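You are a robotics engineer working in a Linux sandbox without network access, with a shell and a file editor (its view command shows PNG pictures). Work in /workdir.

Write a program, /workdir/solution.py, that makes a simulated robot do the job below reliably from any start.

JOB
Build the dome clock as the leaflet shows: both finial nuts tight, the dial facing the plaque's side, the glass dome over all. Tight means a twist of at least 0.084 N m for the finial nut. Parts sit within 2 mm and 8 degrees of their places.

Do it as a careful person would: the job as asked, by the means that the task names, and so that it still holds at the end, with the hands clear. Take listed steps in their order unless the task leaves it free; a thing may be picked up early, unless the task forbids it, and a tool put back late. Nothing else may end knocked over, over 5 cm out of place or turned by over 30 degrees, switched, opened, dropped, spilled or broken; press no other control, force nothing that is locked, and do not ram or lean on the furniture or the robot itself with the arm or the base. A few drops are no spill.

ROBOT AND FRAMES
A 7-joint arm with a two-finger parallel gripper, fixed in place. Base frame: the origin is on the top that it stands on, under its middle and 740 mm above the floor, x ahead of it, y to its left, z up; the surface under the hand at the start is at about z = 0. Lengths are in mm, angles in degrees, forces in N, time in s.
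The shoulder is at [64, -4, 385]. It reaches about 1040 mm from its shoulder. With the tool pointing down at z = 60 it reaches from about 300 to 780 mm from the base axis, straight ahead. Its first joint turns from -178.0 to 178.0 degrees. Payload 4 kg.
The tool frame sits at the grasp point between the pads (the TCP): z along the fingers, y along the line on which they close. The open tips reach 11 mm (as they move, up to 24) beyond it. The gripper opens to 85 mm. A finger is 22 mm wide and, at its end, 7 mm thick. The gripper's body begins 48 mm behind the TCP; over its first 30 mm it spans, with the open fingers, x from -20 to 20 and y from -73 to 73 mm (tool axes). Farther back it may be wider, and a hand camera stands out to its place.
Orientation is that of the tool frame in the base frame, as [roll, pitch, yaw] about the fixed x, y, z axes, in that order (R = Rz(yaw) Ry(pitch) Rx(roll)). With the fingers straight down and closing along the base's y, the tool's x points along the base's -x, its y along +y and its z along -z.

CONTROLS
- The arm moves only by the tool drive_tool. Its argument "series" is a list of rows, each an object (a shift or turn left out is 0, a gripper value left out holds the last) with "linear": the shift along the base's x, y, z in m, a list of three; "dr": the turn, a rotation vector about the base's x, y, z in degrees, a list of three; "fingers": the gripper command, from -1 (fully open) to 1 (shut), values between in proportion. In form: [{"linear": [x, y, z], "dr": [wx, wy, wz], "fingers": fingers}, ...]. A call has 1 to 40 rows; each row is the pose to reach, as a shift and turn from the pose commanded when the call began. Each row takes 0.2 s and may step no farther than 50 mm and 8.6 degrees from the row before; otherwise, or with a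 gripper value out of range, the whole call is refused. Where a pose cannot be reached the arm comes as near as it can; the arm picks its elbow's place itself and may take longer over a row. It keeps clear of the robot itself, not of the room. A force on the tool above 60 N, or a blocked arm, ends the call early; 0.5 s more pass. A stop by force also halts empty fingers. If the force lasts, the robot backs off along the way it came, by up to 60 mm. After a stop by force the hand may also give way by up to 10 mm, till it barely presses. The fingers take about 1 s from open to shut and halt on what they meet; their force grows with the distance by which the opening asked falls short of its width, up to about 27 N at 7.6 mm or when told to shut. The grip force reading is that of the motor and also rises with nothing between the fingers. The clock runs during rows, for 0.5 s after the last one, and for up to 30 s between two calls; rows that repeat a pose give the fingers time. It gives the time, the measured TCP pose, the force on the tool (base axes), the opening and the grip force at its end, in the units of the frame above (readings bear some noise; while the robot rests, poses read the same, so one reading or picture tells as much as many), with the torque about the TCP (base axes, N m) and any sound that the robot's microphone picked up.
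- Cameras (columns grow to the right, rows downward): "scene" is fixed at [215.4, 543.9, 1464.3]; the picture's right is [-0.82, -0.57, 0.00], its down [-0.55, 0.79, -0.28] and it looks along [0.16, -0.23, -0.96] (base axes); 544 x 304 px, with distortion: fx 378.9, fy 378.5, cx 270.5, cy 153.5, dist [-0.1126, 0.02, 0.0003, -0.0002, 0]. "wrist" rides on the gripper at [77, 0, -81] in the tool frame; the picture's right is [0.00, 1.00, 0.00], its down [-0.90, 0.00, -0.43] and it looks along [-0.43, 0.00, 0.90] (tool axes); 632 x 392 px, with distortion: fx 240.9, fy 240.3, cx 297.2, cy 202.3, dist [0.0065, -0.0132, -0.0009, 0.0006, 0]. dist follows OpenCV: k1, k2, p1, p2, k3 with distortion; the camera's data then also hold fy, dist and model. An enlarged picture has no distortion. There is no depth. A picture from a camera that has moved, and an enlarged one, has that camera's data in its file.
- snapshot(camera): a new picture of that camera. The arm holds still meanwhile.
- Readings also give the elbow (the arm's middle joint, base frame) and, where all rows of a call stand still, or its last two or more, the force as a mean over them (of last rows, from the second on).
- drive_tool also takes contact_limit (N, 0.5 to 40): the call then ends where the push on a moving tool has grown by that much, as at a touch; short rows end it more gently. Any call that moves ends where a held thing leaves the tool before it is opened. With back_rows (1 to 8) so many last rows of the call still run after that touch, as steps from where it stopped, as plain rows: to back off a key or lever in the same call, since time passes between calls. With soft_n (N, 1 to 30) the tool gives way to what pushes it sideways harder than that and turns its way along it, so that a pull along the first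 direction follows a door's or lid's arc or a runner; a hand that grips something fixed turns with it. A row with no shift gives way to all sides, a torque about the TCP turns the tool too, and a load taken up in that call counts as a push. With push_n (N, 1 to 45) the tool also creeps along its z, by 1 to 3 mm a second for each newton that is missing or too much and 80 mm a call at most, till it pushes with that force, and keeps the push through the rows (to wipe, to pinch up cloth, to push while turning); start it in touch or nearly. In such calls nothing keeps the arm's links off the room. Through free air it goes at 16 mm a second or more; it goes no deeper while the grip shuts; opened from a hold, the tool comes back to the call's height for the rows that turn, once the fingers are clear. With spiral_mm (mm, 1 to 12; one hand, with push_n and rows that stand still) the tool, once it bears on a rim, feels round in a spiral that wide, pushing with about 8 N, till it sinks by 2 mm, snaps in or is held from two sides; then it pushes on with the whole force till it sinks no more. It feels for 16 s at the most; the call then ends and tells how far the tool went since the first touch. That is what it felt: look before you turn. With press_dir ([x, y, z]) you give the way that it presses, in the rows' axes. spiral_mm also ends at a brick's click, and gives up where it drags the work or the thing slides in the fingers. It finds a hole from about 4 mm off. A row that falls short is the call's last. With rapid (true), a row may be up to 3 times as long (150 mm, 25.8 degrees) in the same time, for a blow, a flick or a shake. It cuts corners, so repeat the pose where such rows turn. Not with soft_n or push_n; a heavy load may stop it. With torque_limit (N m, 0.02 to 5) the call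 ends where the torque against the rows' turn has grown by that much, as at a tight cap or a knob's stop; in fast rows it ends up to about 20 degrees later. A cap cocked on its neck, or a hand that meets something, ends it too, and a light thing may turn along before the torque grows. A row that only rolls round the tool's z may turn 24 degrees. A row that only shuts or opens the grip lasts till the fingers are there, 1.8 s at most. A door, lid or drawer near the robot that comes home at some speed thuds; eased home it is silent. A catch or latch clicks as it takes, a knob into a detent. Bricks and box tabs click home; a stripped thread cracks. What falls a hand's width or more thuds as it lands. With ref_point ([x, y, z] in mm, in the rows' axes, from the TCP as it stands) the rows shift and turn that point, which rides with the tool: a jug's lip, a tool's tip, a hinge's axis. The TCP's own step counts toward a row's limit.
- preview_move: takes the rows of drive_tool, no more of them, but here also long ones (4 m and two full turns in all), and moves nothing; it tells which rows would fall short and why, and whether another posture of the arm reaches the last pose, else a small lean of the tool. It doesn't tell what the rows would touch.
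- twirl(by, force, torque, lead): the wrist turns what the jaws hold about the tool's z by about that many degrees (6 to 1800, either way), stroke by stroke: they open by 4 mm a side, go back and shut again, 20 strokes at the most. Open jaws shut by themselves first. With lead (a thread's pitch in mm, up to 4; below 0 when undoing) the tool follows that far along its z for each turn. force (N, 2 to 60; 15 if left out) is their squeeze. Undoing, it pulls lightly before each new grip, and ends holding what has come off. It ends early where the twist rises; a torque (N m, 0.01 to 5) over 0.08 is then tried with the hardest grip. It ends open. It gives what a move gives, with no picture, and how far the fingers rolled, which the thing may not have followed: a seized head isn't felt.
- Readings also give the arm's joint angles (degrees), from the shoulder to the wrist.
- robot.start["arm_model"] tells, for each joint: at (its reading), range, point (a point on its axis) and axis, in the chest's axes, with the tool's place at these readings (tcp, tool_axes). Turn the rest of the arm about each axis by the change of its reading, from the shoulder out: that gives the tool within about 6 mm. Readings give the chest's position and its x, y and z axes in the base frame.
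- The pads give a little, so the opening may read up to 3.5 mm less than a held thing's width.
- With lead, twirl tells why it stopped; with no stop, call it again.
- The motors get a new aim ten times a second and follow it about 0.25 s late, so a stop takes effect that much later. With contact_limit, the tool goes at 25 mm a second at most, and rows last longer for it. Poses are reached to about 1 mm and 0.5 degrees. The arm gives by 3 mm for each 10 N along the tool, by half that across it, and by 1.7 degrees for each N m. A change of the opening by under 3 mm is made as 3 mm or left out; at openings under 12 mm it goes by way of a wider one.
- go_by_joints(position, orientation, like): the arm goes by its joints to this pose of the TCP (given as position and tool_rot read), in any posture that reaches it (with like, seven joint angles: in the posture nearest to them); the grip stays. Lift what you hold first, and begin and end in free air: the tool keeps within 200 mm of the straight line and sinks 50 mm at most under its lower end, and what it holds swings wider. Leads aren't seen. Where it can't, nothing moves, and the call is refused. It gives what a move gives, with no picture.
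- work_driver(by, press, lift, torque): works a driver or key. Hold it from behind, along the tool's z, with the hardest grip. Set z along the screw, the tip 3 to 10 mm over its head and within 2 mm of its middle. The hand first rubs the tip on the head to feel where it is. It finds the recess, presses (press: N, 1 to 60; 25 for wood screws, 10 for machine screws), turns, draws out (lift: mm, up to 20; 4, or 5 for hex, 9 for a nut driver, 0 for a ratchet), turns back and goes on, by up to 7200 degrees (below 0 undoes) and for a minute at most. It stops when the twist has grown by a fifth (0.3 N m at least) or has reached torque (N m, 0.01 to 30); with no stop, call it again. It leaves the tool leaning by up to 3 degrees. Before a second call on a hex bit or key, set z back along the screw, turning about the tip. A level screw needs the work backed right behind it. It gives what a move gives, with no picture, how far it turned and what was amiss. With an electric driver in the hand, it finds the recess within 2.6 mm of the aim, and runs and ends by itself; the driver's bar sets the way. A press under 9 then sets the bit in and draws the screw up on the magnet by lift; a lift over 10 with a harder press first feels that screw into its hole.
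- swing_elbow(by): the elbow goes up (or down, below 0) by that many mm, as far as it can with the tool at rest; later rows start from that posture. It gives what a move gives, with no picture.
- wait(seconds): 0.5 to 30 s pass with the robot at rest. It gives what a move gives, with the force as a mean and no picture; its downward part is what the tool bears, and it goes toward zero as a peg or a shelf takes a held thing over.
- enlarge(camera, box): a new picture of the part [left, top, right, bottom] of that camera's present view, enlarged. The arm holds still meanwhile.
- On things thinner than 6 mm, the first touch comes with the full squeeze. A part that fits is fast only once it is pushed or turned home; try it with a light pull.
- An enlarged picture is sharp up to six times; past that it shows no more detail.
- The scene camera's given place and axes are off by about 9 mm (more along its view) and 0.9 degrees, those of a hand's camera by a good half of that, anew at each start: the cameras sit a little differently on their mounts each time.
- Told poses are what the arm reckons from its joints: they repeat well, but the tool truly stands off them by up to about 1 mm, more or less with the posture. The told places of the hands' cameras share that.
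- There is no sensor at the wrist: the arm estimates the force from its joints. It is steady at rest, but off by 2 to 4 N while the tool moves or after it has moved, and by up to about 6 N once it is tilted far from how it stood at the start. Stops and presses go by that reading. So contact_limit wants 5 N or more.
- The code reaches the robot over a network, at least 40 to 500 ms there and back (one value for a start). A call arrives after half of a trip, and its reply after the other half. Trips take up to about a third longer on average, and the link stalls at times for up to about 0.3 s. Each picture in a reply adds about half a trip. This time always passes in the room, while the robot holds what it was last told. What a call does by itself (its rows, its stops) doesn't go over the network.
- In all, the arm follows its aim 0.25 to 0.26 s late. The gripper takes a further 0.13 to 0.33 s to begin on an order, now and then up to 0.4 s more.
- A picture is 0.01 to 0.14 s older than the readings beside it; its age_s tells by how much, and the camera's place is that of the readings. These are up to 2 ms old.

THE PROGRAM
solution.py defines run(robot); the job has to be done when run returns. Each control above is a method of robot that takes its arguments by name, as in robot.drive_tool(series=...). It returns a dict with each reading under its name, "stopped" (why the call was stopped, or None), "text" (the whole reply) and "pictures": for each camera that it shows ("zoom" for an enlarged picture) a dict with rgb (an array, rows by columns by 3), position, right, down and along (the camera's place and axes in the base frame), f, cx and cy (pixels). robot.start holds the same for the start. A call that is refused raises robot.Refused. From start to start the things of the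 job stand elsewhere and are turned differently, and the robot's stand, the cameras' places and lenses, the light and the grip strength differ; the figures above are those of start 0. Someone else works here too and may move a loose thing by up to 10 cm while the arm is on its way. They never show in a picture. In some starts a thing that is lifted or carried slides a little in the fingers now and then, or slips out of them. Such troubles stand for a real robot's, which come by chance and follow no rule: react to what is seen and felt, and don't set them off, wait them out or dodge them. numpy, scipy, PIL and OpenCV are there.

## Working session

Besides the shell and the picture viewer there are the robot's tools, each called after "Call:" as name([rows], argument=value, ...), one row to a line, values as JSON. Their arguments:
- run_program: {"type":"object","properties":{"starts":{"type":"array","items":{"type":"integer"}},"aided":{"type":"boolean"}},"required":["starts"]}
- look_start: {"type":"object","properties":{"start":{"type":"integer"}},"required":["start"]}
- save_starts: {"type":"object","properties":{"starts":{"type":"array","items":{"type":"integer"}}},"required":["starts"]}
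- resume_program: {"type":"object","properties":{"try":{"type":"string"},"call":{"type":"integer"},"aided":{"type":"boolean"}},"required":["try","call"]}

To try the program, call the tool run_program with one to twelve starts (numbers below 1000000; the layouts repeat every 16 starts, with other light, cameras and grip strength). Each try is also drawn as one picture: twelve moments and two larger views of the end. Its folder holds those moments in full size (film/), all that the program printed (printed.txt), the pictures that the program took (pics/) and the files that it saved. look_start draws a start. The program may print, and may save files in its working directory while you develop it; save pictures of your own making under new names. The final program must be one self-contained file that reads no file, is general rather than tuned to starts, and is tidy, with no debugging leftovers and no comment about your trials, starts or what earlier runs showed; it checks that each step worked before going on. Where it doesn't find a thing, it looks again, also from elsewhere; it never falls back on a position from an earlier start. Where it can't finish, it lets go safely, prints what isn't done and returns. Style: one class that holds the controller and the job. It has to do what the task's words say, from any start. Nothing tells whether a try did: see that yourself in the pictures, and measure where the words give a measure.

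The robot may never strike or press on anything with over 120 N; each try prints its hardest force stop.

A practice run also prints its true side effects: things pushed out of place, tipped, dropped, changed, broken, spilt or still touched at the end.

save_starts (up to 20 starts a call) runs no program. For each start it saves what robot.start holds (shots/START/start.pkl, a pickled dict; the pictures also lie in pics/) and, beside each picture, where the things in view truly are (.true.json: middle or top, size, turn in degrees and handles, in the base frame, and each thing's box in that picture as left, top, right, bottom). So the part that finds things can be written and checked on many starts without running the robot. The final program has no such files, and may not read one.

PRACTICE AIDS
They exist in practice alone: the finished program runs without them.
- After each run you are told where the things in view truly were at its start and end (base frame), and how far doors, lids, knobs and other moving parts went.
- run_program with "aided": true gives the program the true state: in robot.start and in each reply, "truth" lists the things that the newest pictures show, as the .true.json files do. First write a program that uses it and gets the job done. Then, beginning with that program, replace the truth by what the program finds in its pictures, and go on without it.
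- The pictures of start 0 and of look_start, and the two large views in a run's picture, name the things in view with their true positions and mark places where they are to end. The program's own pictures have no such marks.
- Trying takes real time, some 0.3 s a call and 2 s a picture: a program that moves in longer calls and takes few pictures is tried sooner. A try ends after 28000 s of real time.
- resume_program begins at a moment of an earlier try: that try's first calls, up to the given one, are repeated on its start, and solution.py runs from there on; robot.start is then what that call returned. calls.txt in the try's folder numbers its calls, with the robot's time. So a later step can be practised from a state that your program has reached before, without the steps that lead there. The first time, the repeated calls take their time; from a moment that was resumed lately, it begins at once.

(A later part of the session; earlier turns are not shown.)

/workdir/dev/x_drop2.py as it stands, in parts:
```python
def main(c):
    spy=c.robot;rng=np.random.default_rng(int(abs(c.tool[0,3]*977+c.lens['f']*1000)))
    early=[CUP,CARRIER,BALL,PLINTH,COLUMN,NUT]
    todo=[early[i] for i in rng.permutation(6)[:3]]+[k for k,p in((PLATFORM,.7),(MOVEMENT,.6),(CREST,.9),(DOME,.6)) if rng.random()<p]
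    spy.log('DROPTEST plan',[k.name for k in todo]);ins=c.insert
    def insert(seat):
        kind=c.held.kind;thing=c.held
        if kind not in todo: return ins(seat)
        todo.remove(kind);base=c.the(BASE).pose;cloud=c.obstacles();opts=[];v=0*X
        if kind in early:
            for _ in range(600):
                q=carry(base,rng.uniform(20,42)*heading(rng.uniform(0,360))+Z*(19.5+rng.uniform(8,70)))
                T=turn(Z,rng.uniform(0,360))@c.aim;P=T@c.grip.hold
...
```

Call:
run_program(starts=[145,146,148,149,153,155,156,158], aided=true)

```text
start 145: the program ran to its end; ended at 6059 s after 3148 calls; force stops 0; side effects: none; picture: runs/030_start145/film.png
truly, at the start (base frame, mm): dome clock base middle [339.0, 341.0, 50.0], turned 123.0 degrees; guard cup middle [468.0, 553.0, 7.0], turned -38.0 degrees; pendulum carrier middle [703.0, 446.0, 29.0], turned 104.0 degrees; pendulum ball middle [621.0, 322.0, 17.0], turned -40.0 degrees; pendulum ball middle [489.0, 156.0, 8.0], turned 143.0 degrees; pendulum ball middle [551.0, 238.0, 8.0], turned 32.0 degrees; column plinth middle [513.0, 200.0, 5.0], turned -85.0 degrees; fluted column middle [671.0, 342.0, 37.0], turned -136.0 degrees; column plinth middle [460.0, 289.0, 5.0], turned 43.0 degrees; fluted column middle [617.0, 289.0, 37.0], turned -136.0 degrees; clock platform middle [268.0, 146.0, 25.0], turned -135.0 degrees; dome clock movement middle [430.0, 52.0, 30.0], turned 134.0 degrees; dial crest middle [279.0, 72.0, 27.0], turned -135.0 degrees; glass dome middle [241.0, -60.0, 89.0], turned -136.0 degrees; finial nut middle [442.0, 166.0, 7.0], turned 138.0 degrees; finial nut middle [148.0, -27.0, 7.0], turned 47.0 degrees
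truly, at the end (base frame, mm): dome clock base middle [339.0, 340.0, 50.0], turned 123.0 degrees; guard cup middle [338.0, 340.0, 27.0], turned 17.0 degrees; pendulum carrier middle [338.0, 341.0, 54.0], turned 123.0 degrees; pendulum ball middle [334.0, 319.0, 44.0], turned -107.0 degrees; pendulum ball middle [317.0, 345.0, 44.0], turned -151.0 degrees; column plinth middle [359.0, 307.0, 25.0], turned 135.0 degrees; fluted column middle [359.0, 307.0, 58.0], turned -42.0 degrees; column plinth middle [317.0, 372.0, 25.0], turned 29.0 degrees; fluted column middle [317.0, 372.0, 58.0], turned -116.0 degrees; clock platform middle [338.0, 340.0, 91.0], turned -57.0 degrees; dome clock movement middle [340.0, 341.0, 117.0], turned 123.0 degrees; dial crest middle [338.0, 340.0, 146.0], turned -57.0 degrees; glass dome middle [338.0, 340.0, 103.0], turned -86.0 degrees; finial nut middle [317.0, 373.0, 102.0], turned 170.0 degrees; finial nut middle [359.0, 307.0, 102.0], turned -111.0 degrees; movement parts board middle [289.0, 125.0, 11.0], turned -135.0 degrees
A mishap: test drop of the guard cup.
A mishap: test drop of the pendulum carrier.
A mishap: test drop of the pendulum ball.
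A mishap: the fingers missed the finial nut.
A mishap: the movement is no longer where it was.
A mishap: the movement could not be turned upright.
A mishap: the movement could not be turned upright.
A mishap: the movement could not be turned upright.
A mishap: the movement could not be turned upright.
A mishap: the movement could not be turned upright.
A mishap: test drop of the movement.
A mishap: test drop of the crest.
A mishap: the crest is no longer where it was.
The clock is built.
MB 273 calls 3148 cpu 566

start 146: the program ran to its end; ended at 4955 s after 2275 calls; force stops 0; side effects: dc ball3 on the floor; picture: runs/030_start146/film.png
truly, at the start (base frame, mm): dome clock base middle [306.0, 370.0, 50.0], turned -166.0 degrees; guard cup middle [164.0, 508.0, 7.0], turned 140.0 degrees; pendulum carrier middle [122.0, 569.0, 29.0], turned -112.0 degrees; pendulum ball middle [447.0, 681.0, 17.0], turned -103.0 degrees; pendulum ball middle [126.0, 321.0, 8.0], turned -37.0 degrees; pendulum ball middle [398.0, 507.0, 17.0], turned 57.0 degrees; pendulum ball middle [161.0, 709.0, 8.0], turned -39.0 degrees; column plinth middle [195.0, 421.0, 5.0], turned 115.0 degrees; fluted column middle [424.0, 644.0, 37.0], turned -98.0 degrees; column plinth middle [443.0, 409.0, 5.0], turned 11.0 degrees; fluted column middle [413.0, 570.0, 37.0], turned -98.0 degrees; clock platform middle [284.0, 186.0, 25.0], turned -89.0 degrees; dome clock movement middle [427.0, 318.0, 27.0], turned 98.0 degrees; dial crest middle [344.0, 143.0, 27.0], turned -89.0 degrees; glass dome middle [327.0, -8.0, 89.0], turned 160.0 degrees; finial nut middle [152.0, 219.0, 7.0], turned -165.0 degrees
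truly, at the end (base frame, mm): dome clock base middle [306.0, 370.0, 50.0], turned -166.0 degrees; guard cup middle [306.0, 370.0, 27.0], turned 109.0 degrees; pendulum carrier middle [306.0, 370.0, 54.0], turned -167.0 degrees; pendulum ball middle [324.0, 358.0, 44.0], turned 1.0 degrees; pendulum ball middle [294.0, 351.0, 44.0], turned 105.0 degrees; fluted column middle [425.0, 645.0, 37.0], turned -98.0 degrees; column plinth middle [443.0, 409.0, 5.0], turned 11.0 degrees; fluted column middle [414.0, 570.0, 37.0], turned -98.0 degrees; clock platform middle [284.0, 186.0, 25.0], turned -89.0 degrees; dome clock movement middle [427.0, 318.0, 27.0], turned 98.0 degrees; dial crest middle [344.0, 143.0, 27.0], turned -89.0 degrees; glass dome middle [170.0, -146.0, 89.0], turned 109.0 degrees; finial nut middle [502.0, -78.0, 13.0], turned 112.0 degrees; movement parts board middle [314.0, 186.0, 11.0], turned -89.0 degrees
A mishap: a move was stopped: the arm was blocked (hand on something outside); the commanded pose is now the measured one.
A mishap: test drop of the pendulum ball.
A mishap: the fingers missed the pendulum ball.
A mishap: a move was stopped: the arm was blocked; the commanded pose is now the measured one.
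A mishap: a move was stopped: the arm was blocked (hand on something outside); the commanded pose is now the measured one.
A mishap: the pendulum ball slipped out of the fingers.
A mishap: a move was stopped: it fell short.
A mishap: the pendulum ball slipped out of the fingers.
A mishap: the pendulum ball is no longer where it was.
A mishap: the pendulum ball is no longer where it was.
A mishap: a move was stopped: it fell short.
A mishap: the pendulum ball is no longer where it was.
A mishap: a move was stopped: stopped in row 3: the arm was blocked (hand on something outside); the commanded pose is now the measured one.
A mishap: the ball is no longer where it was.
A mishap: the ball is no longer where it was.
A mishap: the pendulum ball is no longer where it was.
A mishap: the ball is no longer where it was.
Not fitted: pendulum ball, column plinth, column plinth, fluted column, fluted column, platform, finial nut, finial nut, movement, crest, glass dome.
MB 267 calls 2275 cpu 347

start 148: the program ran to its end; ended at 4257 s after 1936 calls; force stops 0; side effects: none; picture: runs/030_start148/film.png
truly, at the start (base frame, mm): dome clock base middle [532.0, 75.0, 50.0], turned 42.0 degrees; guard cup middle [820.0, 252.0, 7.0], turned -10.0 degrees; pendulum carrier middle [488.0, 311.0, 29.0], turned 64.0 degrees; pendulum ball middle [428.0, 189.0, 8.0], turned 170.0 degrees; pendulum ball middle [512.0, 215.0, 8.0], turned 100.0 degrees; pendulum ball middle [801.0, 261.0, 8.0], turned -174.0 degrees; pendulum ball middle [660.0, 206.0, 17.0], turned -30.0 degrees; column plinth middle [594.0, 251.0, 14.0], turned -126.0 degrees; fluted column middle [744.0, 191.0, 37.0], turned -136.0 degrees; column plinth middle [621.0, 15.0, 5.0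], turned -27.0 degrees; fluted column middle [690.0, 139.0, 37.0], turned -136.0 degrees; clock platform middle [377.0, -22.0, 25.0], turned -136.0 degrees; dome clock movement middle [406.0, 145.0, 27.0], turned -35.0 degrees; dial crest middle [387.0, -96.0, 27.0], turned -136.0 degrees; glass dome middle [216.0, -156.0, 89.0], turned -118.0 degrees; finial nut middle [287.0, 164.0, 7.0], turned -66.0 degrees
truly, at the end (base frame, mm): dome clock base middle [532.0, 75.0, 50.0], turned 41.0 degrees; pendulum ball middle [531.0, 54.0, 44.0], turned 160.0 degrees; pendulum ball middle [533.0, 98.0, 44.0], turned -47.0 degrees; pendulum ball middle [510.0, 77.0, 44.0], turned 15.0 degrees; column plinth middle [503.0, 50.0, 25.0], turned -133.0 degrees; fluted column middle [502.0, 50.0, 58.0], turned -154.0 degrees; clock platform middle [532.0, 76.0, 91.0], turned -139.0 degrees; dome clock movement middle [534.0, 74.0, 117.0], turned 41.0 degrees; dial crest middle [532.0, 76.0, 146.0], turned -139.0 degrees; glass dome middle [532.0, 76.0, 103.0], turned -73.0 degrees; finial nut middle [503.0, 50.0, 102.0], turned -51.0 degrees; leaflet middle [706.0, -112.0, 133.0], turned -135.0 degrees; movement parts board middle [397.0, -44.0, 11.0], turned -136.0 degrees; pendulum parts board middle [653.0, 221.0, 13.0], turned -136.0 degrees
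A mishap: test drop of the guard cup.
A mishap: test drop of the pendulum ball.
A mishap: test drop of the fluted column.
A mishap: test drop of the movement.
A mishap: there is no clear way for the arm.
A mishap: there is no clear way for the arm.
The clock is built.
MB 265 calls 1936 cpu 385

start 149: the program ran to its end; ended at 4106 s after 2072 calls; force stops 0; side effects: none; picture: runs/030_start149/film.png
truly, at the start (base frame, mm): dome clock base middle [464.0, 123.0, 50.0], turned -133.0 degrees; guard cup middle [539.0, 199.0, 12.0], turned 6.0 degrees; pendulum carrier middle [678.0, 251.0, 38.0], turned -141.0 degrees; pendulum ball middle [756.0, 148.0, 8.0], turned -28.0 degrees; pendulum ball middle [308.0, 163.0, 8.0], turned -166.0 degrees; pendulum ball middle [602.0, 374.0, 17.0], turned -21.0 degrees; pendulum ball middle [608.0, 81.0, 8.0], turned 120.0 degrees; column plinth middle [436.0, 340.0, 5.0], turned 35.0 degrees; fluted column middle [743.0, 260.0, 37.0], turned -118.0 degrees; column plinth middle [535.0, 375.0, 5.0], turned 31.0 degrees; fluted column middle [708.0, 193.0, 37.0], turned -118.0 degrees; clock platform middle [350.0, -11.0, 25.0], turned -133.0 degrees; dome clock movement middle [354.0, 221.0, 27.0], turned -122.0 degrees; dial crest middle [364.0, -84.0, 27.0], turned -133.0 degrees; glass dome middle [288.0, -243.0, 89.0], turned 161.0 degrees; finial nut middle [450.0, -140.0, 7.0], turned -159.0 degrees
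truly, at the end (base frame, mm): dome clock base middle [464.0, 123.0, 50.0], turned -133.0 degrees; guard cup middle [464.0, 123.0, 27.0], turned 0.0 degrees; pendulum carrier middle [464.0, 123.0, 54.0], turned -43.0 degrees; pendulum ball middle [486.0, 124.0, 44.0], turned -48.0 degrees; pendulum ball middle [465.0, 101.0, 44.0], turned 91.0 degrees; column plinth middle [438.0, 95.0, 25.0], turned -34.0 degrees; fluted column middle [491.0, 151.0, 58.0], turned -115.0 degrees; column plinth middle [491.0, 151.0, 25.0], turned 14.0 degrees; fluted column middle [438.0, 94.0, 58.0], turned -6.0 degrees; clock platform middle [465.0, 123.0, 91.0], turned -133.0 degrees; dome clock movement middle [463.0, 125.0, 117.0], turned -133.0 degrees; dial crest middle [464.0, 123.0, 146.0], turned -133.0 degrees; glass dome middle [465.0, 123.0, 103.0], turned -139.0 degrees; finial nut middle [491.0, 151.0, 102.0], turned -74.0 degrees; finial nut middle [438.0, 94.0, 102.0], turned 40.0 degrees; movement parts board middle [372.0, -31.0, 11.0], turned -133.0 degrees
A mishap: test drop of the guard cup.
A mishap: test drop of the pendulum carrier.
A mishap: the pendulum ball slipped out of the fingers.
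A mishap: test drop of the fluted column.
A mishap: test drop of the platform.
A mishap: the finial nut slipped out of the fingers.
A mishap: the movement is no longer where it was.
A mishap: test drop of the crest.
The clock is built.
MB 267 calls 2072 cpu 465

start 153: the program ran to its end; ended at 5030 s after 2441 calls; force stops 0; side effects: none; picture: runs/030_start153/film.png
truly, at the start (base frame, mm): dome clock base middle [465.0, 194.0, 50.0], turned -137.0 degrees; guard cup middle [288.0, 357.0, 7.0], turned -43.0 degrees; pendulum carrier middle [642.0, 220.0, 27.0], turned -55.0 degrees; pendulum ball middle [524.0, 484.0, 8.0], turned -21.0 degrees; pendulum ball middle [351.0, 232.0, 8.0], turned -20.0 degrees; pendulum ball middle [483.0, 296.0, 8.0], turned -118.0 degrees; column plinth middle [577.0, 155.0, 5.0], turned -160.0 degrees; fluted column middle [730.0, 357.0, 37.0], turned -128.0 degrees; column plinth middle [734.0, 397.0, 14.0], turned 158.0 degrees; fluted column middle [684.0, 298.0, 37.0], turned -128.0 degrees; clock platform middle [333.0, 98.0, 25.0], turned -137.0 degrees; dome clock movement middle [442.0, -51.0, 15.0], turned 105.0 degrees; dial crest middle [342.0, 24.0, 27.0], turned -137.0 degrees; glass dome middle [251.0, -114.0, 89.0], turned 92.0 degrees; finial nut middle [367.0, 281.0, 7.0], turned 63.0 degrees; finial nut middle [208.0, 36.0, 7.0], turned -42.0 degrees
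truly, at the end (base frame, mm): dome clock base middle [464.0, 193.0, 50.0], turned -138.0 degrees; guard cup middle [465.0, 193.0, 27.0], turned -38.0 degrees; pendulum carrier middle [464.0, 193.0, 54.0], turned 132.0 degrees; pendulum ball middle [443.0, 194.0, 44.0], turned 80.0 degrees; pendulum ball middle [466.0, 214.0, 44.0], turned -42.0 degrees; pendulum ball middle [486.0, 192.0, 44.0], turned 23.0 degrees; pendulum ball middle [463.0, 171.0, 44.0], turned -90.0 degrees; column plinth middle [436.0, 167.0, 25.0], turned 134.0 degrees; fluted column middle [436.0, 167.0, 58.0], turned 23.0 degrees; column plinth middle [493.0, 219.0, 25.0], turned 137.0 degrees; fluted column middle [481.0, 179.0, 47.0], turned 174.0 degrees; clock platform middle [333.0, 98.0, 25.0], turned -137.0 degrees; dome clock movement middle [442.0, -51.0, 15.0], turned 105.0 degrees; dial crest middle [342.0, 24.0, 27.0], turned -137.0 degrees; glass dome middle [251.0, -114.0, 89.0], turned 92.0 degrees; finial nut middle [367.0, 281.0, 7.0], turned 63.0 degrees
A mishap: test drop of the pendulum carrier.
A mishap: test drop of the fluted column.
A mishap: no fluted column was found.
A mishap: no fluted column was found.
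gave up ['fluted column']
MB 266 calls 2441 cpu 553

start 155: the program ran to its end; ended at 3863 s after 1857 calls; force stops 0; side effects: dc crest is still touched; picture: runs/030_start155/film.png
truly, at the start (base frame, mm): dome clock base middle [507.0, 145.0, 50.0], turned -120.0 degrees; guard cup middle [491.0, 307.0, 10.0], turned -58.0 degrees; pendulum carrier middle [327.0, 297.0, 29.0], turned 43.0 degrees; pendulum ball middle [485.0, 390.0, 8.0], turned 54.0 degrees; pendulum ball middle [544.0, 484.0, 8.0], turned -158.0 degrees; pendulum ball middle [694.0, 277.0, 17.0], turned 50.0 degrees; pendulum ball middle [680.0, 173.0, 8.0], turned 3.0 degrees; column plinth middle [646.0, 500.0, 5.0], turned -144.0 degrees; fluted column middle [704.0, 308.0, 37.0], turned -135.0 degrees; column plinth middle [643.0, 294.0, 14.0], turned 16.0 degrees; fluted column middle [651.0, 255.0, 37.0], turned -135.0 degrees; clock platform middle [322.0, 88.0, 25.0], turned -135.0 degrees; dome clock movement middle [461.0, -30.0, 15.0], turned 27.0 degrees; dial crest middle [333.0, 15.0, 27.0], turned -135.0 degrees; glass dome middle [276.0, -157.0, 89.0], turned -56.0 degrees; finial nut middle [441.0, 406.0, 7.0], turned -120.0 degrees
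truly, at the end (base frame, mm): dome clock base middle [507.0, 145.0, 50.0], turned -120.0 degrees; pendulum carrier middle [508.0, 146.0, 54.0], turned -120.0 degrees; fluted column middle [527.0, 179.0, 58.0], turned -27.0 degrees; clock platform middle [508.0, 145.0, 91.0], turned -120.0 degrees; dome clock movement middle [506.0, 147.0, 117.0], turned -120.0 degrees; dial crest middle [319.0, 360.0, 19.0], turned 137.0 degrees; glass dome middle [276.0, -157.0, 89.0], turned -56.0 degrees; pendulum parts board middle [611.0, 336.0, 13.0], turned -135.0 degrees; movement parts board middle [342.0, 68.0, 11.0], turned -135.0 degrees
A mishap: test drop of the guard cup.
A mishap: test drop of the pendulum carrier.
A mishap: test drop of the finial nut.
A mishap: test drop of the crest.
A mishap: something is in the way of the crest.
A mishap: something is in the way of the crest.
A mishap: something is in the way of the crest.
A mishap: something is in the way of the crest.
A mishap: something is in the way of the crest.
A mishap: something is in the way of the crest.
A mishap: something is in the way of the crest.
A mishap: something is in the way of the crest.
A mishap: something is in the way of the crest.
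A mishap: something is in the way of the crest.
A mishap: something is in the way of the crest.
A mishap: something is in the way of the crest.
A mishap: something is in the way of the crest.
A mishap: something is in the way of the crest.
A mishap: something is in the way of the crest.
A mishap: there is no clear way for the arm.
A mishap: something is in the way of the crest.
A mishap: something is in the way of the crest.
A mishap: something is in the way of the crest.
A mishap: something is in the way of the crest.
A mishap: something is in the way of the crest.
A mishap: something is in the way of the crest.
A mishap: something is in the way of the crest.
Not fitted: crest, glass dome.
MB 281 calls 1857 cpu 429

start 156: the program ran to its end; ended at 4933 s after 2200 calls; force stops 0; side effects: none; picture: runs/030_start156/film.png
truly, at the start (base frame, mm): dome clock base middle [259.0, 412.0, 50.0], turned -169.0 degrees; guard cup middle [94.0, 404.0, 7.0], turned 142.0 degrees; pendulum carrier middle [116.0, 346.0, 29.0], turned -80.0 degrees; pendulum ball middle [419.0, 541.0, 8.0], turned -24.0 degrees; pendulum ball middle [326.0, 625.0, 17.0], turned 73.0 degrees; pendulum ball middle [146.0, 486.0, 8.0], turned 152.0 degrees; pendulum ball middle [274.0, 754.0, 8.0], turned 105.0 degrees; column plinth middle [369.0, 373.0, 5.0], turned -174.0 degrees; fluted column middle [367.0, 659.0, 37.0], turned -85.0 degrees; column plinth middle [452.0, 655.0, 5.0], turned -137.0 degrees; fluted column middle [373.0, 584.0, 37.0], turned -85.0 degrees; clock platform middle [265.0, 240.0, 25.0], turned -90.0 degrees; dome clock movement middle [458.0, 151.0, 27.0], turned 165.0 degrees; dial crest middle [325.0, 196.0, 27.0], turned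 -90.0 degrees; glass dome middle [226.0, 40.0, 89.0], turned -74.0 degrees; finial nut middle [143.0, 428.0, 7.0], turned 48.0 degrees
truly, at the end (base frame, mm): dome clock base middle [262.0, 410.0, 50.0], turned -172.0 degrees; guard cup middle [262.0, 409.0, 27.0], turned 108.0 degrees; pendulum carrier middle [262.0, 409.0, 54.0], turned -81.0 degrees; pendulum ball middle [274.0, 427.0, 44.0], turned -103.0 degrees; pendulum ball middle [244.0, 422.0, 44.0], turned -136.0 degrees; column plinth middle [224.0, 404.0, 25.0], turned -170.0 degrees; fluted column middle [301.0, 414.0, 58.0], turned -80.0 degrees; column plinth middle [300.0, 415.0, 25.0], turned 179.0 degrees; fluted column middle [223.0, 403.0, 58.0], turned -65.0 degrees; clock platform middle [262.0, 409.0, 91.0], turned 8.0 degrees; dome clock movement middle [262.0, 412.0, 117.0], turned -172.0 degrees; dial crest middle [262.0, 409.0, 146.0], turned 8.0 degrees; glass dome middle [262.0, 410.0, 103.0], turned -29.0 degrees; finial nut middle [223.0, 403.0, 102.0], turned -173.0 degrees; finial nut middle [300.0, 415.0, 102.0], turned 23.0 degrees; movement parts board middle [295.0, 240.0, 11.0], turned -90.0 degrees
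A mishap: the pendulum ball is no longer where it was.
A mishap: test drop of the pendulum ball.
A mishap: test drop of the column plinth.
A mishap: test drop of the platform.
A mishap: test drop of the finial nut.
A mishap: the finial nut does not go on.
A mishap: test drop of the movement.
A mishap: test drop of the crest.
The clock is built.
MB 264 calls 2200 cpu 463

start 158: the program ran to its end; ended at 4699 s after 2194 calls; force stops 0; side effects: none; picture: runs/030_start158/film.png
truly, at the start (base frame, mm): dome clock base middle [569.0, 95.0, 50.0], turned -164.0 degrees; guard cup middle [414.0, 230.0, 7.0], turned 52.0 degrees; pendulum carrier middle [359.0, 172.0, 29.0], turned -88.0 degrees; pendulum ball middle [554.0, 396.0, 8.0], turned -121.0 degrees; pendulum ball middle [602.0, 344.0, 17.0], turned 83.0 degrees; pendulum ball middle [492.0, 273.0, 8.0], turned 74.0 degrees; pendulum ball middle [615.0, -34.0, 8.0], turned -154.0 degrees; column plinth middle [844.0, 243.0, 5.0], turned -66.0 degrees; fluted column middle [773.0, 245.0, 37.0], turned -142.0 degrees; column plinth middle [803.0, 300.0, 9.0], turned -99.0 degrees; fluted column middle [714.0, 199.0, 37.0], turned -142.0 degrees; clock platform middle [393.0, 18.0, 25.0], turned -135.0 degrees; dome clock movement middle [375.0, -172.0, 27.0], turned -125.0 degrees; dial crest middle [404.0, -56.0, 27.0], turned -135.0 degrees; glass dome middle [251.0, -135.0, 89.0], turned -120.0 degrees; finial nut middle [285.0, 113.0, 7.0], turned -48.0 degrees
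truly, at the end (base frame, mm): dome clock base middle [570.0, 95.0, 50.0], turned -164.0 degrees; guard cup middle [570.0, 94.0, 27.0], turned 27.0 degrees; pendulum carrier middle [570.0, 93.0, 54.0], turned -75.0 degrees; pendulum ball middle [551.0, 105.0, 44.0], turned 88.0 degrees; pendulum ball middle [589.0, 82.0, 44.0], turned -63.0 degrees; pendulum ball middle [581.0, 112.0, 44.0], turned 92.0 degrees; pendulum ball middle [559.0, 75.0, 44.0], turned -169.0 degrees; column plinth middle [532.0, 83.0, 25.0], turned -180.0 degrees; fluted column middle [607.0, 104.0, 58.0], turned -132.0 degrees; column plinth middle [608.0, 104.0, 25.0], turned 47.0 degrees; fluted column middle [533.0, 83.0, 58.0], turned -137.0 degrees; clock platform middle [570.0, 94.0, 91.0], turned -164.0 degrees; dome clock movement middle [570.0, 96.0, 117.0], turned -164.0 degrees; dial crest middle [531.0, 4.0, 2.0], turned 81.0 degrees; glass dome middle [251.0, -135.0, 89.0], turned -120.0 degrees; finial nut middle [607.0, 104.0, 102.0], turned -80.0 degrees
A mishap: test drop of the guard cup.
A mishap: the guard cup slipped out of the fingers.
A mishap: test drop of the pendulum carrier.
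A mishap: the pendulum carrier slipped out of the fingers.
A mishap: the pendulum ball is no longer where it was.
A mishap: the pendulum ball slipped out of the fingers.
A mishap: test drop of the column plinth.
A mishap: test drop of the platform.
A mishap: test drop of the crest.
A mishap: the fingers missed the crest.
A mishap: the fingers missed the crest.
A mishap: the fingers missed the crest.
A mishap: the fingers missed the crest.
A mishap: the fingers missed the crest.
A mishap: the fingers missed the crest.
A mishap: the fingers missed the crest.
A mishap: the fingers missed the crest.
A mishap: the fingers missed the crest.
A mishap: the fingers missed the crest.
A mishap: the fingers missed the crest.
Not fitted: crest, glass dome.
MB 276 calls 2194 cpu 412
```

```bash
cd /workdir; for s in 145 146 148 149 153 155 156 158; do echo == $s; grep -E 'DROPTEST (truth|no room|give)' runs/030_start$s/log.txt | sed 's/array//g; s/DROPTEST //; s/  */ /g; s/\.\([] ,]\)/\1/g' | cut -c1-200; done
```

```text
== 145
[372] truth guard cup [(([-23, -32, 27]), 0)] found [(([-24, -31, 26]), 1)]
[464] truth pendulum carrier [(([ 12, -38, 50]), 0)] found [(([ 11, -36, 49]), 1)]
[611] truth pendulum ball [(([-48, 95, 8]), 136)] found [(([-49, 96, 8]), 0)]
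[2924] truth movement [(([85, 90, 27]), 0)] found [(([83, 92, 27]), 0)]
[3002] truth crest [(([-167, 202, 10]), 90)] found [(([-168, 203, 11]), 90)]
== 146
[383] truth pendulum ball [(([ -71, -124, 8]), 73)] found [(([ -70, -124, 8]), 0)]
== 148
[247] truth guard cup [(([12, 26, 27]), 0)] found [(([12, 26, 26]), 0)]
[444] truth pendulum ball [(([ 37, -98, 7]), 97)] found [(([ 37, -98, 7]), 0)]
[1443] truth fluted column [(([-15, 32, 47]), 0)] found [(([-16, 32, 47]), 0)]
[1779] truth movement [(([-61, 83, 14]), 87)] found [(([-61, 83, 15]), 87)]
== 149
[303] truth guard cup [(([-18, -27, 27]), 0)] found [(([-19, -27, 26]), 0)]
[478] truth pendulum carrier [(([ 4, -133, 13]), 110)] found [(([ 4, -134, 13]), 109)]
[1470] truth fluted column [(([ 21, -37, 48]), 0)] found [(([ 20, -38, 47]), 0)]
[1582] truth platform [(([112, 19, 15]), 0)] found [(([112, 19, 15]), 0)]
[2001] truth crest [(([169, 55, 22]), 0)] found [(([169, 56, 22]), 0)]
== 153
[285] truth pendulum carrier [(([ -9, -24, 46]), 24)] found [(([ -9, -24, 47]), 24)]
[1414] truth fluted column [(([-4, 21, 46]), 27)] found []
[2441] give up ['fluted column']
== 155
[283] truth guard cup [(([ 3, -17, 27]), 180)] found [(([ 3, -16, 28]), 180)]
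[453] truth pendulum carrier [(([-17, 44, 44]), 34)] found [(([-18, 44, 45]), 34)]
[1328] truth finial nut [(([ -0, -40, 32]), 0)] found [(([ -1, -40, 32]), 0)]
[1639] truth crest [(([154, -57, 20]), 144)] found [(([154, -57, 20]), 144)]
== 156
[615] truth pendulum ball [(([ -6, -28, 28]), 116)] found [(([ -6, -28, 27]), 6)]
[1354] truth column plinth [(([-25, 33, 25]), 0)] found [(([-24, 34, 25]), 0)]
[1537] truth platform [(([29, 3, 33]), 90)] found [(([29, 2, 33]), 90)]
[1711] truth finial nut [(([22, 31, 33]), 0)] found [(([23, 32, 32]), 0)]
[2055] truth movement [(([-93, 126, 36]), 0)] found [(([-92, 126, 36]), 0)]
[2129] truth crest [(([-26, 151, 22]), 0)] found [(([-26, 151, 22]), 0)]
== 158
[308] truth guard cup [(([-2, 37, 27]), 0)] found [(([-2, 38, 27]), 0)]
[388] truth pendulum carrier [(([ 26, -155, 12]), 110)] found [(([ 25, -155, 12]), 110)]
[1085] truth column plinth [(([24, 36, 24]), 0)] found [(([23, 36, 25]), 0)]
[1294] truth platform [(([143, -7, 19]), 12)] found [(([142, -7, 19]), 12)]
[1698] truth crest [(([57, 64, 1]), 90)] found [(([57, 64, 2]), 89)]
```

```bash
cd /workdir && grep -n 'blocked\|fell short\|TROUBLE\|NEWPOS' runs/030_start146/log.txt | grep -v TEXT | sed 's/^[0-9]*://; s/; the commanded.*//; s/, / /g; s/\.[0-9]\([] ]\)/\1/g' | cut -c1-190 | grep -v 'in assemble' | head -70
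```

```text
[141]   NEWPOS glass dome [316. -65.  89.] tilt 0 nearest old 58 tool [252. 128. 115.]
[219]   NEWPOS guard cup [306. 370.  27.] tilt 0 nearest old 199 tool [304. 368.  48.]
[252]   NEWPOS pendulum carrier [306. 370.  54.] tilt 0 nearest old 272 tool [304. 369.  87.]
[273]   NEWPOS pendulum ball [521. -80. 224.] tilt 26 nearest old 602 tool [394. 501. 259.]
[276]   NEWPOS pendulum ball [518. -80.   8.] tilt 0 nearest old 216 tool [524. -79.  30.]
[301]  . go_by 0  [528 -92 47] [-176 33 -36] F [0 0 -1] g 85 q [-19 72 1 61 -13 79 -12] t 627 STOP the arm was blocked (hand on something outside)
[301] !! TROUBLE in examine_ball a move was stopped: the arm was blocked (hand on something outside)
[315]   NEWPOS glass dome [260. -47.  89.] tilt 0 nearest old 58 tool [511. -61.  80.]
[358]   NEWPOS pendulum ball [344. 506.   8.] tilt 73 nearest old 54 tool [317. 395. 115.]
[396] !! TROUBLE in pick the fingers missed the pendulum ball
[440]   NEWPOS pendulum ball [567. 238. 236.] tilt 70 nearest old 321 tool [342. 496. 226.]
[444]   NEWPOS pendulum ball [503. -58.   8.] tilt 94 nearest old 26 tool [492. -66.  31.]
[475]   NEWPOS glass dome [240. -39.  89.] tilt 0 nearest old 21 tool [496. -39.  55.]
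[476]   NEWPOS glass dome [232. -30.  89.] tilt 0 nearest old 12 tool [328. -74.  35.]
[518]   NEWPOS pendulum ball [ 501. -121.    8.] tilt 78 nearest old 44 tool [ 502. -124.   29.]
[545]  . go_by 0  [504 -123 31] [178 30 -10] F [-1 -0 -0] g 84 q [-14 71 0 65 3 75 2] t 1188 STOP the arm was blocked
[545] !! TROUBLE in examine_ball a move was stopped: the arm was blocked
[603]   NEWPOS pendulum ball [ 501. -101.    8.] tilt 0 nearest old 20 tool [ 510. -108.   28.]
[680]   NEWPOS pendulum ball [294. 350. 123.] tilt 1 nearest old 200 tool [ 492. -100.   73.]
[693]   NEWPOS pendulum ball [294. 351.  44.] tilt 0 nearest old 79 tool [295. 342.  65.]
[713]   NEWPOS pendulum ball [ 503. -102.  100.] tilt 21 nearest old 92 tool [393. 218. 116.]
[803]   NEWPOS pendulum ball [317. 388.  44.] tilt 0 nearest old 43 tool [314. 396.  66.]
[830]   NEWPOS pendulum ball [ 499. -142.    8.] tilt 0 nearest old 21 tool [ 505. -139.   29.]
[861]   NEWPOS glass dome [210.   6.  89.] tilt 0 nearest old 42 tool [ 493. -123.   55.]
[862]   NEWPOS glass dome [202.  52.  89.] tilt 0 nearest old 46 tool [ 254. -107.   45.]
[868]  . go_by 0  [548 -136 331] [176 20 -36] F [1 -0 -2] g 85 q [-18 47 0 53 -4 101 -18] t 1918 STOP the arm was blocked (hand on something outside)
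[868] !! TROUBLE in examine_ball a move was stopped: the arm was blocked (hand on something outside)
[936]   NEWPOS pendulum ball [324. 358.  44.] tilt 0 nearest old 30 tool [322. 358.  66.]
[957]   NEWPOS pendulum ball [498. 396. 322.] tilt 3 nearest old 192 tool [160. 707. 123.]
[958]   NEWPOS pendulum ball [441.  15. 455.] tilt 6 nearest old 262 tool [497. 396. 341.]
[960]   NEWPOS pendulum ball [ 647. -220.    8.] tilt 133 nearest old 167 tool [500. -99. 443.]
[960] !! TROUBLE in set_down the pendulum ball slipped out of the fingers
[961]   NEWPOS pendulum ball [-1652. -1326.  -713.] tilt 38 nearest old 2528 tool [ 500. -100.  102.]
[962]   NEWPOS pendulum ball [-1649. -1365.  -732.] tilt 116 nearest old 43 tool [ 500. -100.  102.]
[1129]   NEWPOS glass dome [212. -33.  89.] tilt 0 nearest old 20 tool [235.  77. 157.]
[1129] !! TROUBLE in search a move was stopped: it fell short
[1212]   NEWPOS glass dome [193. -68.  89.] tilt 0 nearest old 39 tool [214.  94.  79.]
[1217] !! TROUBLE in pick the pendulum ball slipped out of the fingers
[1389]   NEWPOS glass dome [182. -75.  89.] tilt 0 nearest old 13 tool [309. -17.  39.]
[1413] !! TROUBLE in pick the pendulum ball is no longer where it was
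[1563] !! TROUBLE in pick the pendulum ball is no longer where it was
[1614]   NEWPOS glass dome [169. -61.  89.] tilt 0 nearest old 19 tool [ 478. -128.   53.]
[1614] !! TROUBLE in examine_ball a move was stopped: it fell short
[1638]   NEWPOS glass dome [ 170. -123.   89.] tilt 0 nearest old 49 tool [294.  18.  56.]
[1639]   NEWPOS glass dome [ 170. -135.   89.] tilt 0 nearest old 12 tool [ 231. -117.   50.]
[1667] !! TROUBLE in pick the pendulum ball is no longer where it was
[1719]   NEWPOS glass dome [ 162. -171.   89.] tilt 0 nearest old 36 tool [290.  17.  58.]
[1874]   NEWPOS glass dome [ 166. -147.   89.] tilt 0 nearest old 12 tool [  45. -221.  110.]
[1898]  . drive 4  [513 -80 54] [180 29 -14] F [0 -0 -1] g 84 q [-11 68 1 67 -2 74 -2] t 4108 STOP stopped in row 3: the arm was blocked (hand on something outside)
[1898] !! TROUBLE in examine_ball a move was stopped: stopped in row 3: the arm was blocked (hand on something outside)
[2003] !! TROUBLE in examine_ball the ball is no longer where it was
[2071] !! TROUBLE in examine_ball the ball is no longer where it was
[2210] !! TROUBLE in pick the pendulum ball is no longer where it was
[2273] !! TROUBLE in examine_ball the ball is no longer where it was
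```

View /workdir/runs/030_start146/film.png

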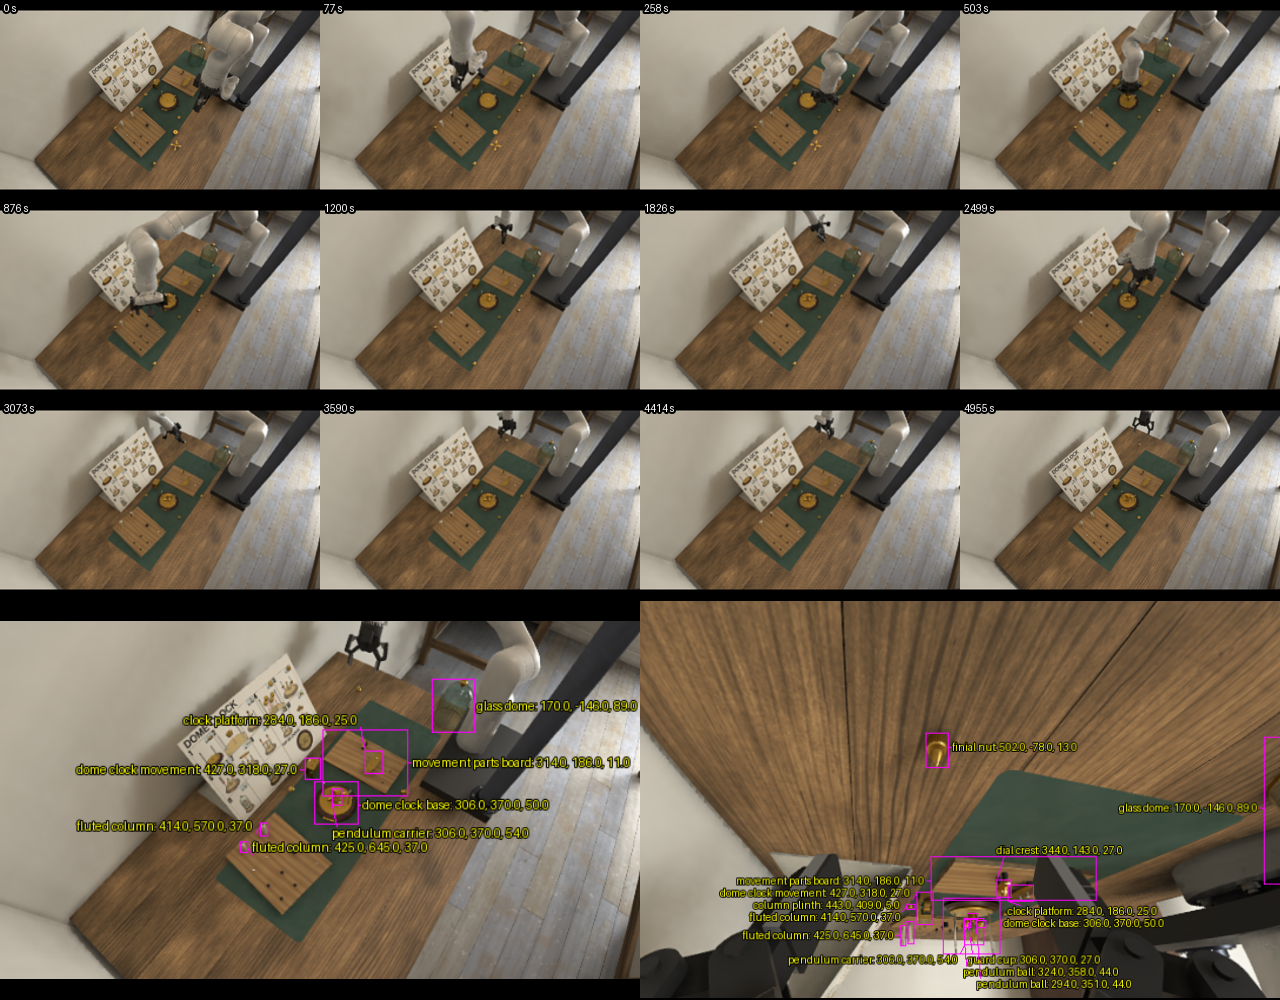

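```bash
cd /workdir && ls dev | head -150 && wc -l dev/p*.py && cat dev/mk.sh
```

```text
ba.py
cal16.pkl
cal17.pkl
cal18.pkl
cal19.pkl
cal20.pkl
cal21.pkl
cal22.pkl
cal23.pkl
cal24.pkl
cal25.pkl
cal26.pkl
cal27.pkl
cal28.pkl
cal29.pkl
cal30.pkl
cal31.pkl
col1.py
col2.py
common.py
conv.py
dims.py
dv.py
e1.py
e27.py
e28.py
e29.py
e30.py
e31.py
e32.py
e33.py
e34.py
e35.py
e36.py
e37.py
e38.py
e39.py
ed.py
fake.py
fingers.pkl
hole.py
kin.py
lay.py
lg
mem.py
mk.sh
ortho.py
p1.py
p2.py
p3.py
p4.py
p4b.py
p5.py
p6.py
p7.py
patch.py
patch_stock.py
patch_survey.py
smoke.py
st_890.pkl
sv.py
t1.py
t10.py
t11.py
t12.py
t13.py
t14.py
t15.py
t16.py
t17.py
t18.py
t19.py
t2.py
t20.py
t21.py
t22.py
t23.py
t24.py
t25.py
t26.py
t3.py
t30.py
t31.py
t32.py
t33.py
t34.py
t35.py
t36.py
t37.py
t4.py
t40.py
t41.py
t42.py
t43.py
t44.py
t45.py
t46.py
t47.py
t5.py
t50.py
t51.py
t52.py
t53.py
t54.py
t55.py
t56.py
t6.py
t7.py
t8.py
t9.py
things16.pkl
things17.pkl
things18.pkl
things19.pkl
things20.pkl
things21.pkl
things22.pkl
things23.pkl
things24.pkl
things25.pkl
things26.pkl
things27.pkl
things28.pkl
things29.pkl
things30.pkl
things31.pkl
tile.py
x1.py
x2.py
x3.py
x_drop.py
x_drop2.py
x_plate.py
   211 dev/p1.py
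   232 dev/p2.py
   139 dev/p3.py
   268 dev/p4.py
    98 dev/p4b.py
   537 dev/p5.py
   319 dev/p6.py
   191 dev/p7.py
   118 dev/patch.py
    27 dev/patch_stock.py
    13 dev/patch_survey.py
  2153 total
#!/bin/bash
# usage: mk.sh [state.pkl] [extra.py]
cd /workdir; { cat dev/p1.py dev/p2.py dev/p3.py dev/p4.py dev/p4b.py dev/p5.py dev/p6.py dev/p7.py dev/patch.py; echo "RESUME='$1'"; [ -n "$2" ] && cat $2; } > solution.py; python3 -m py_compile solution.py
OMP_NUM_THREADS=1 python3 dev/smoke.py
```

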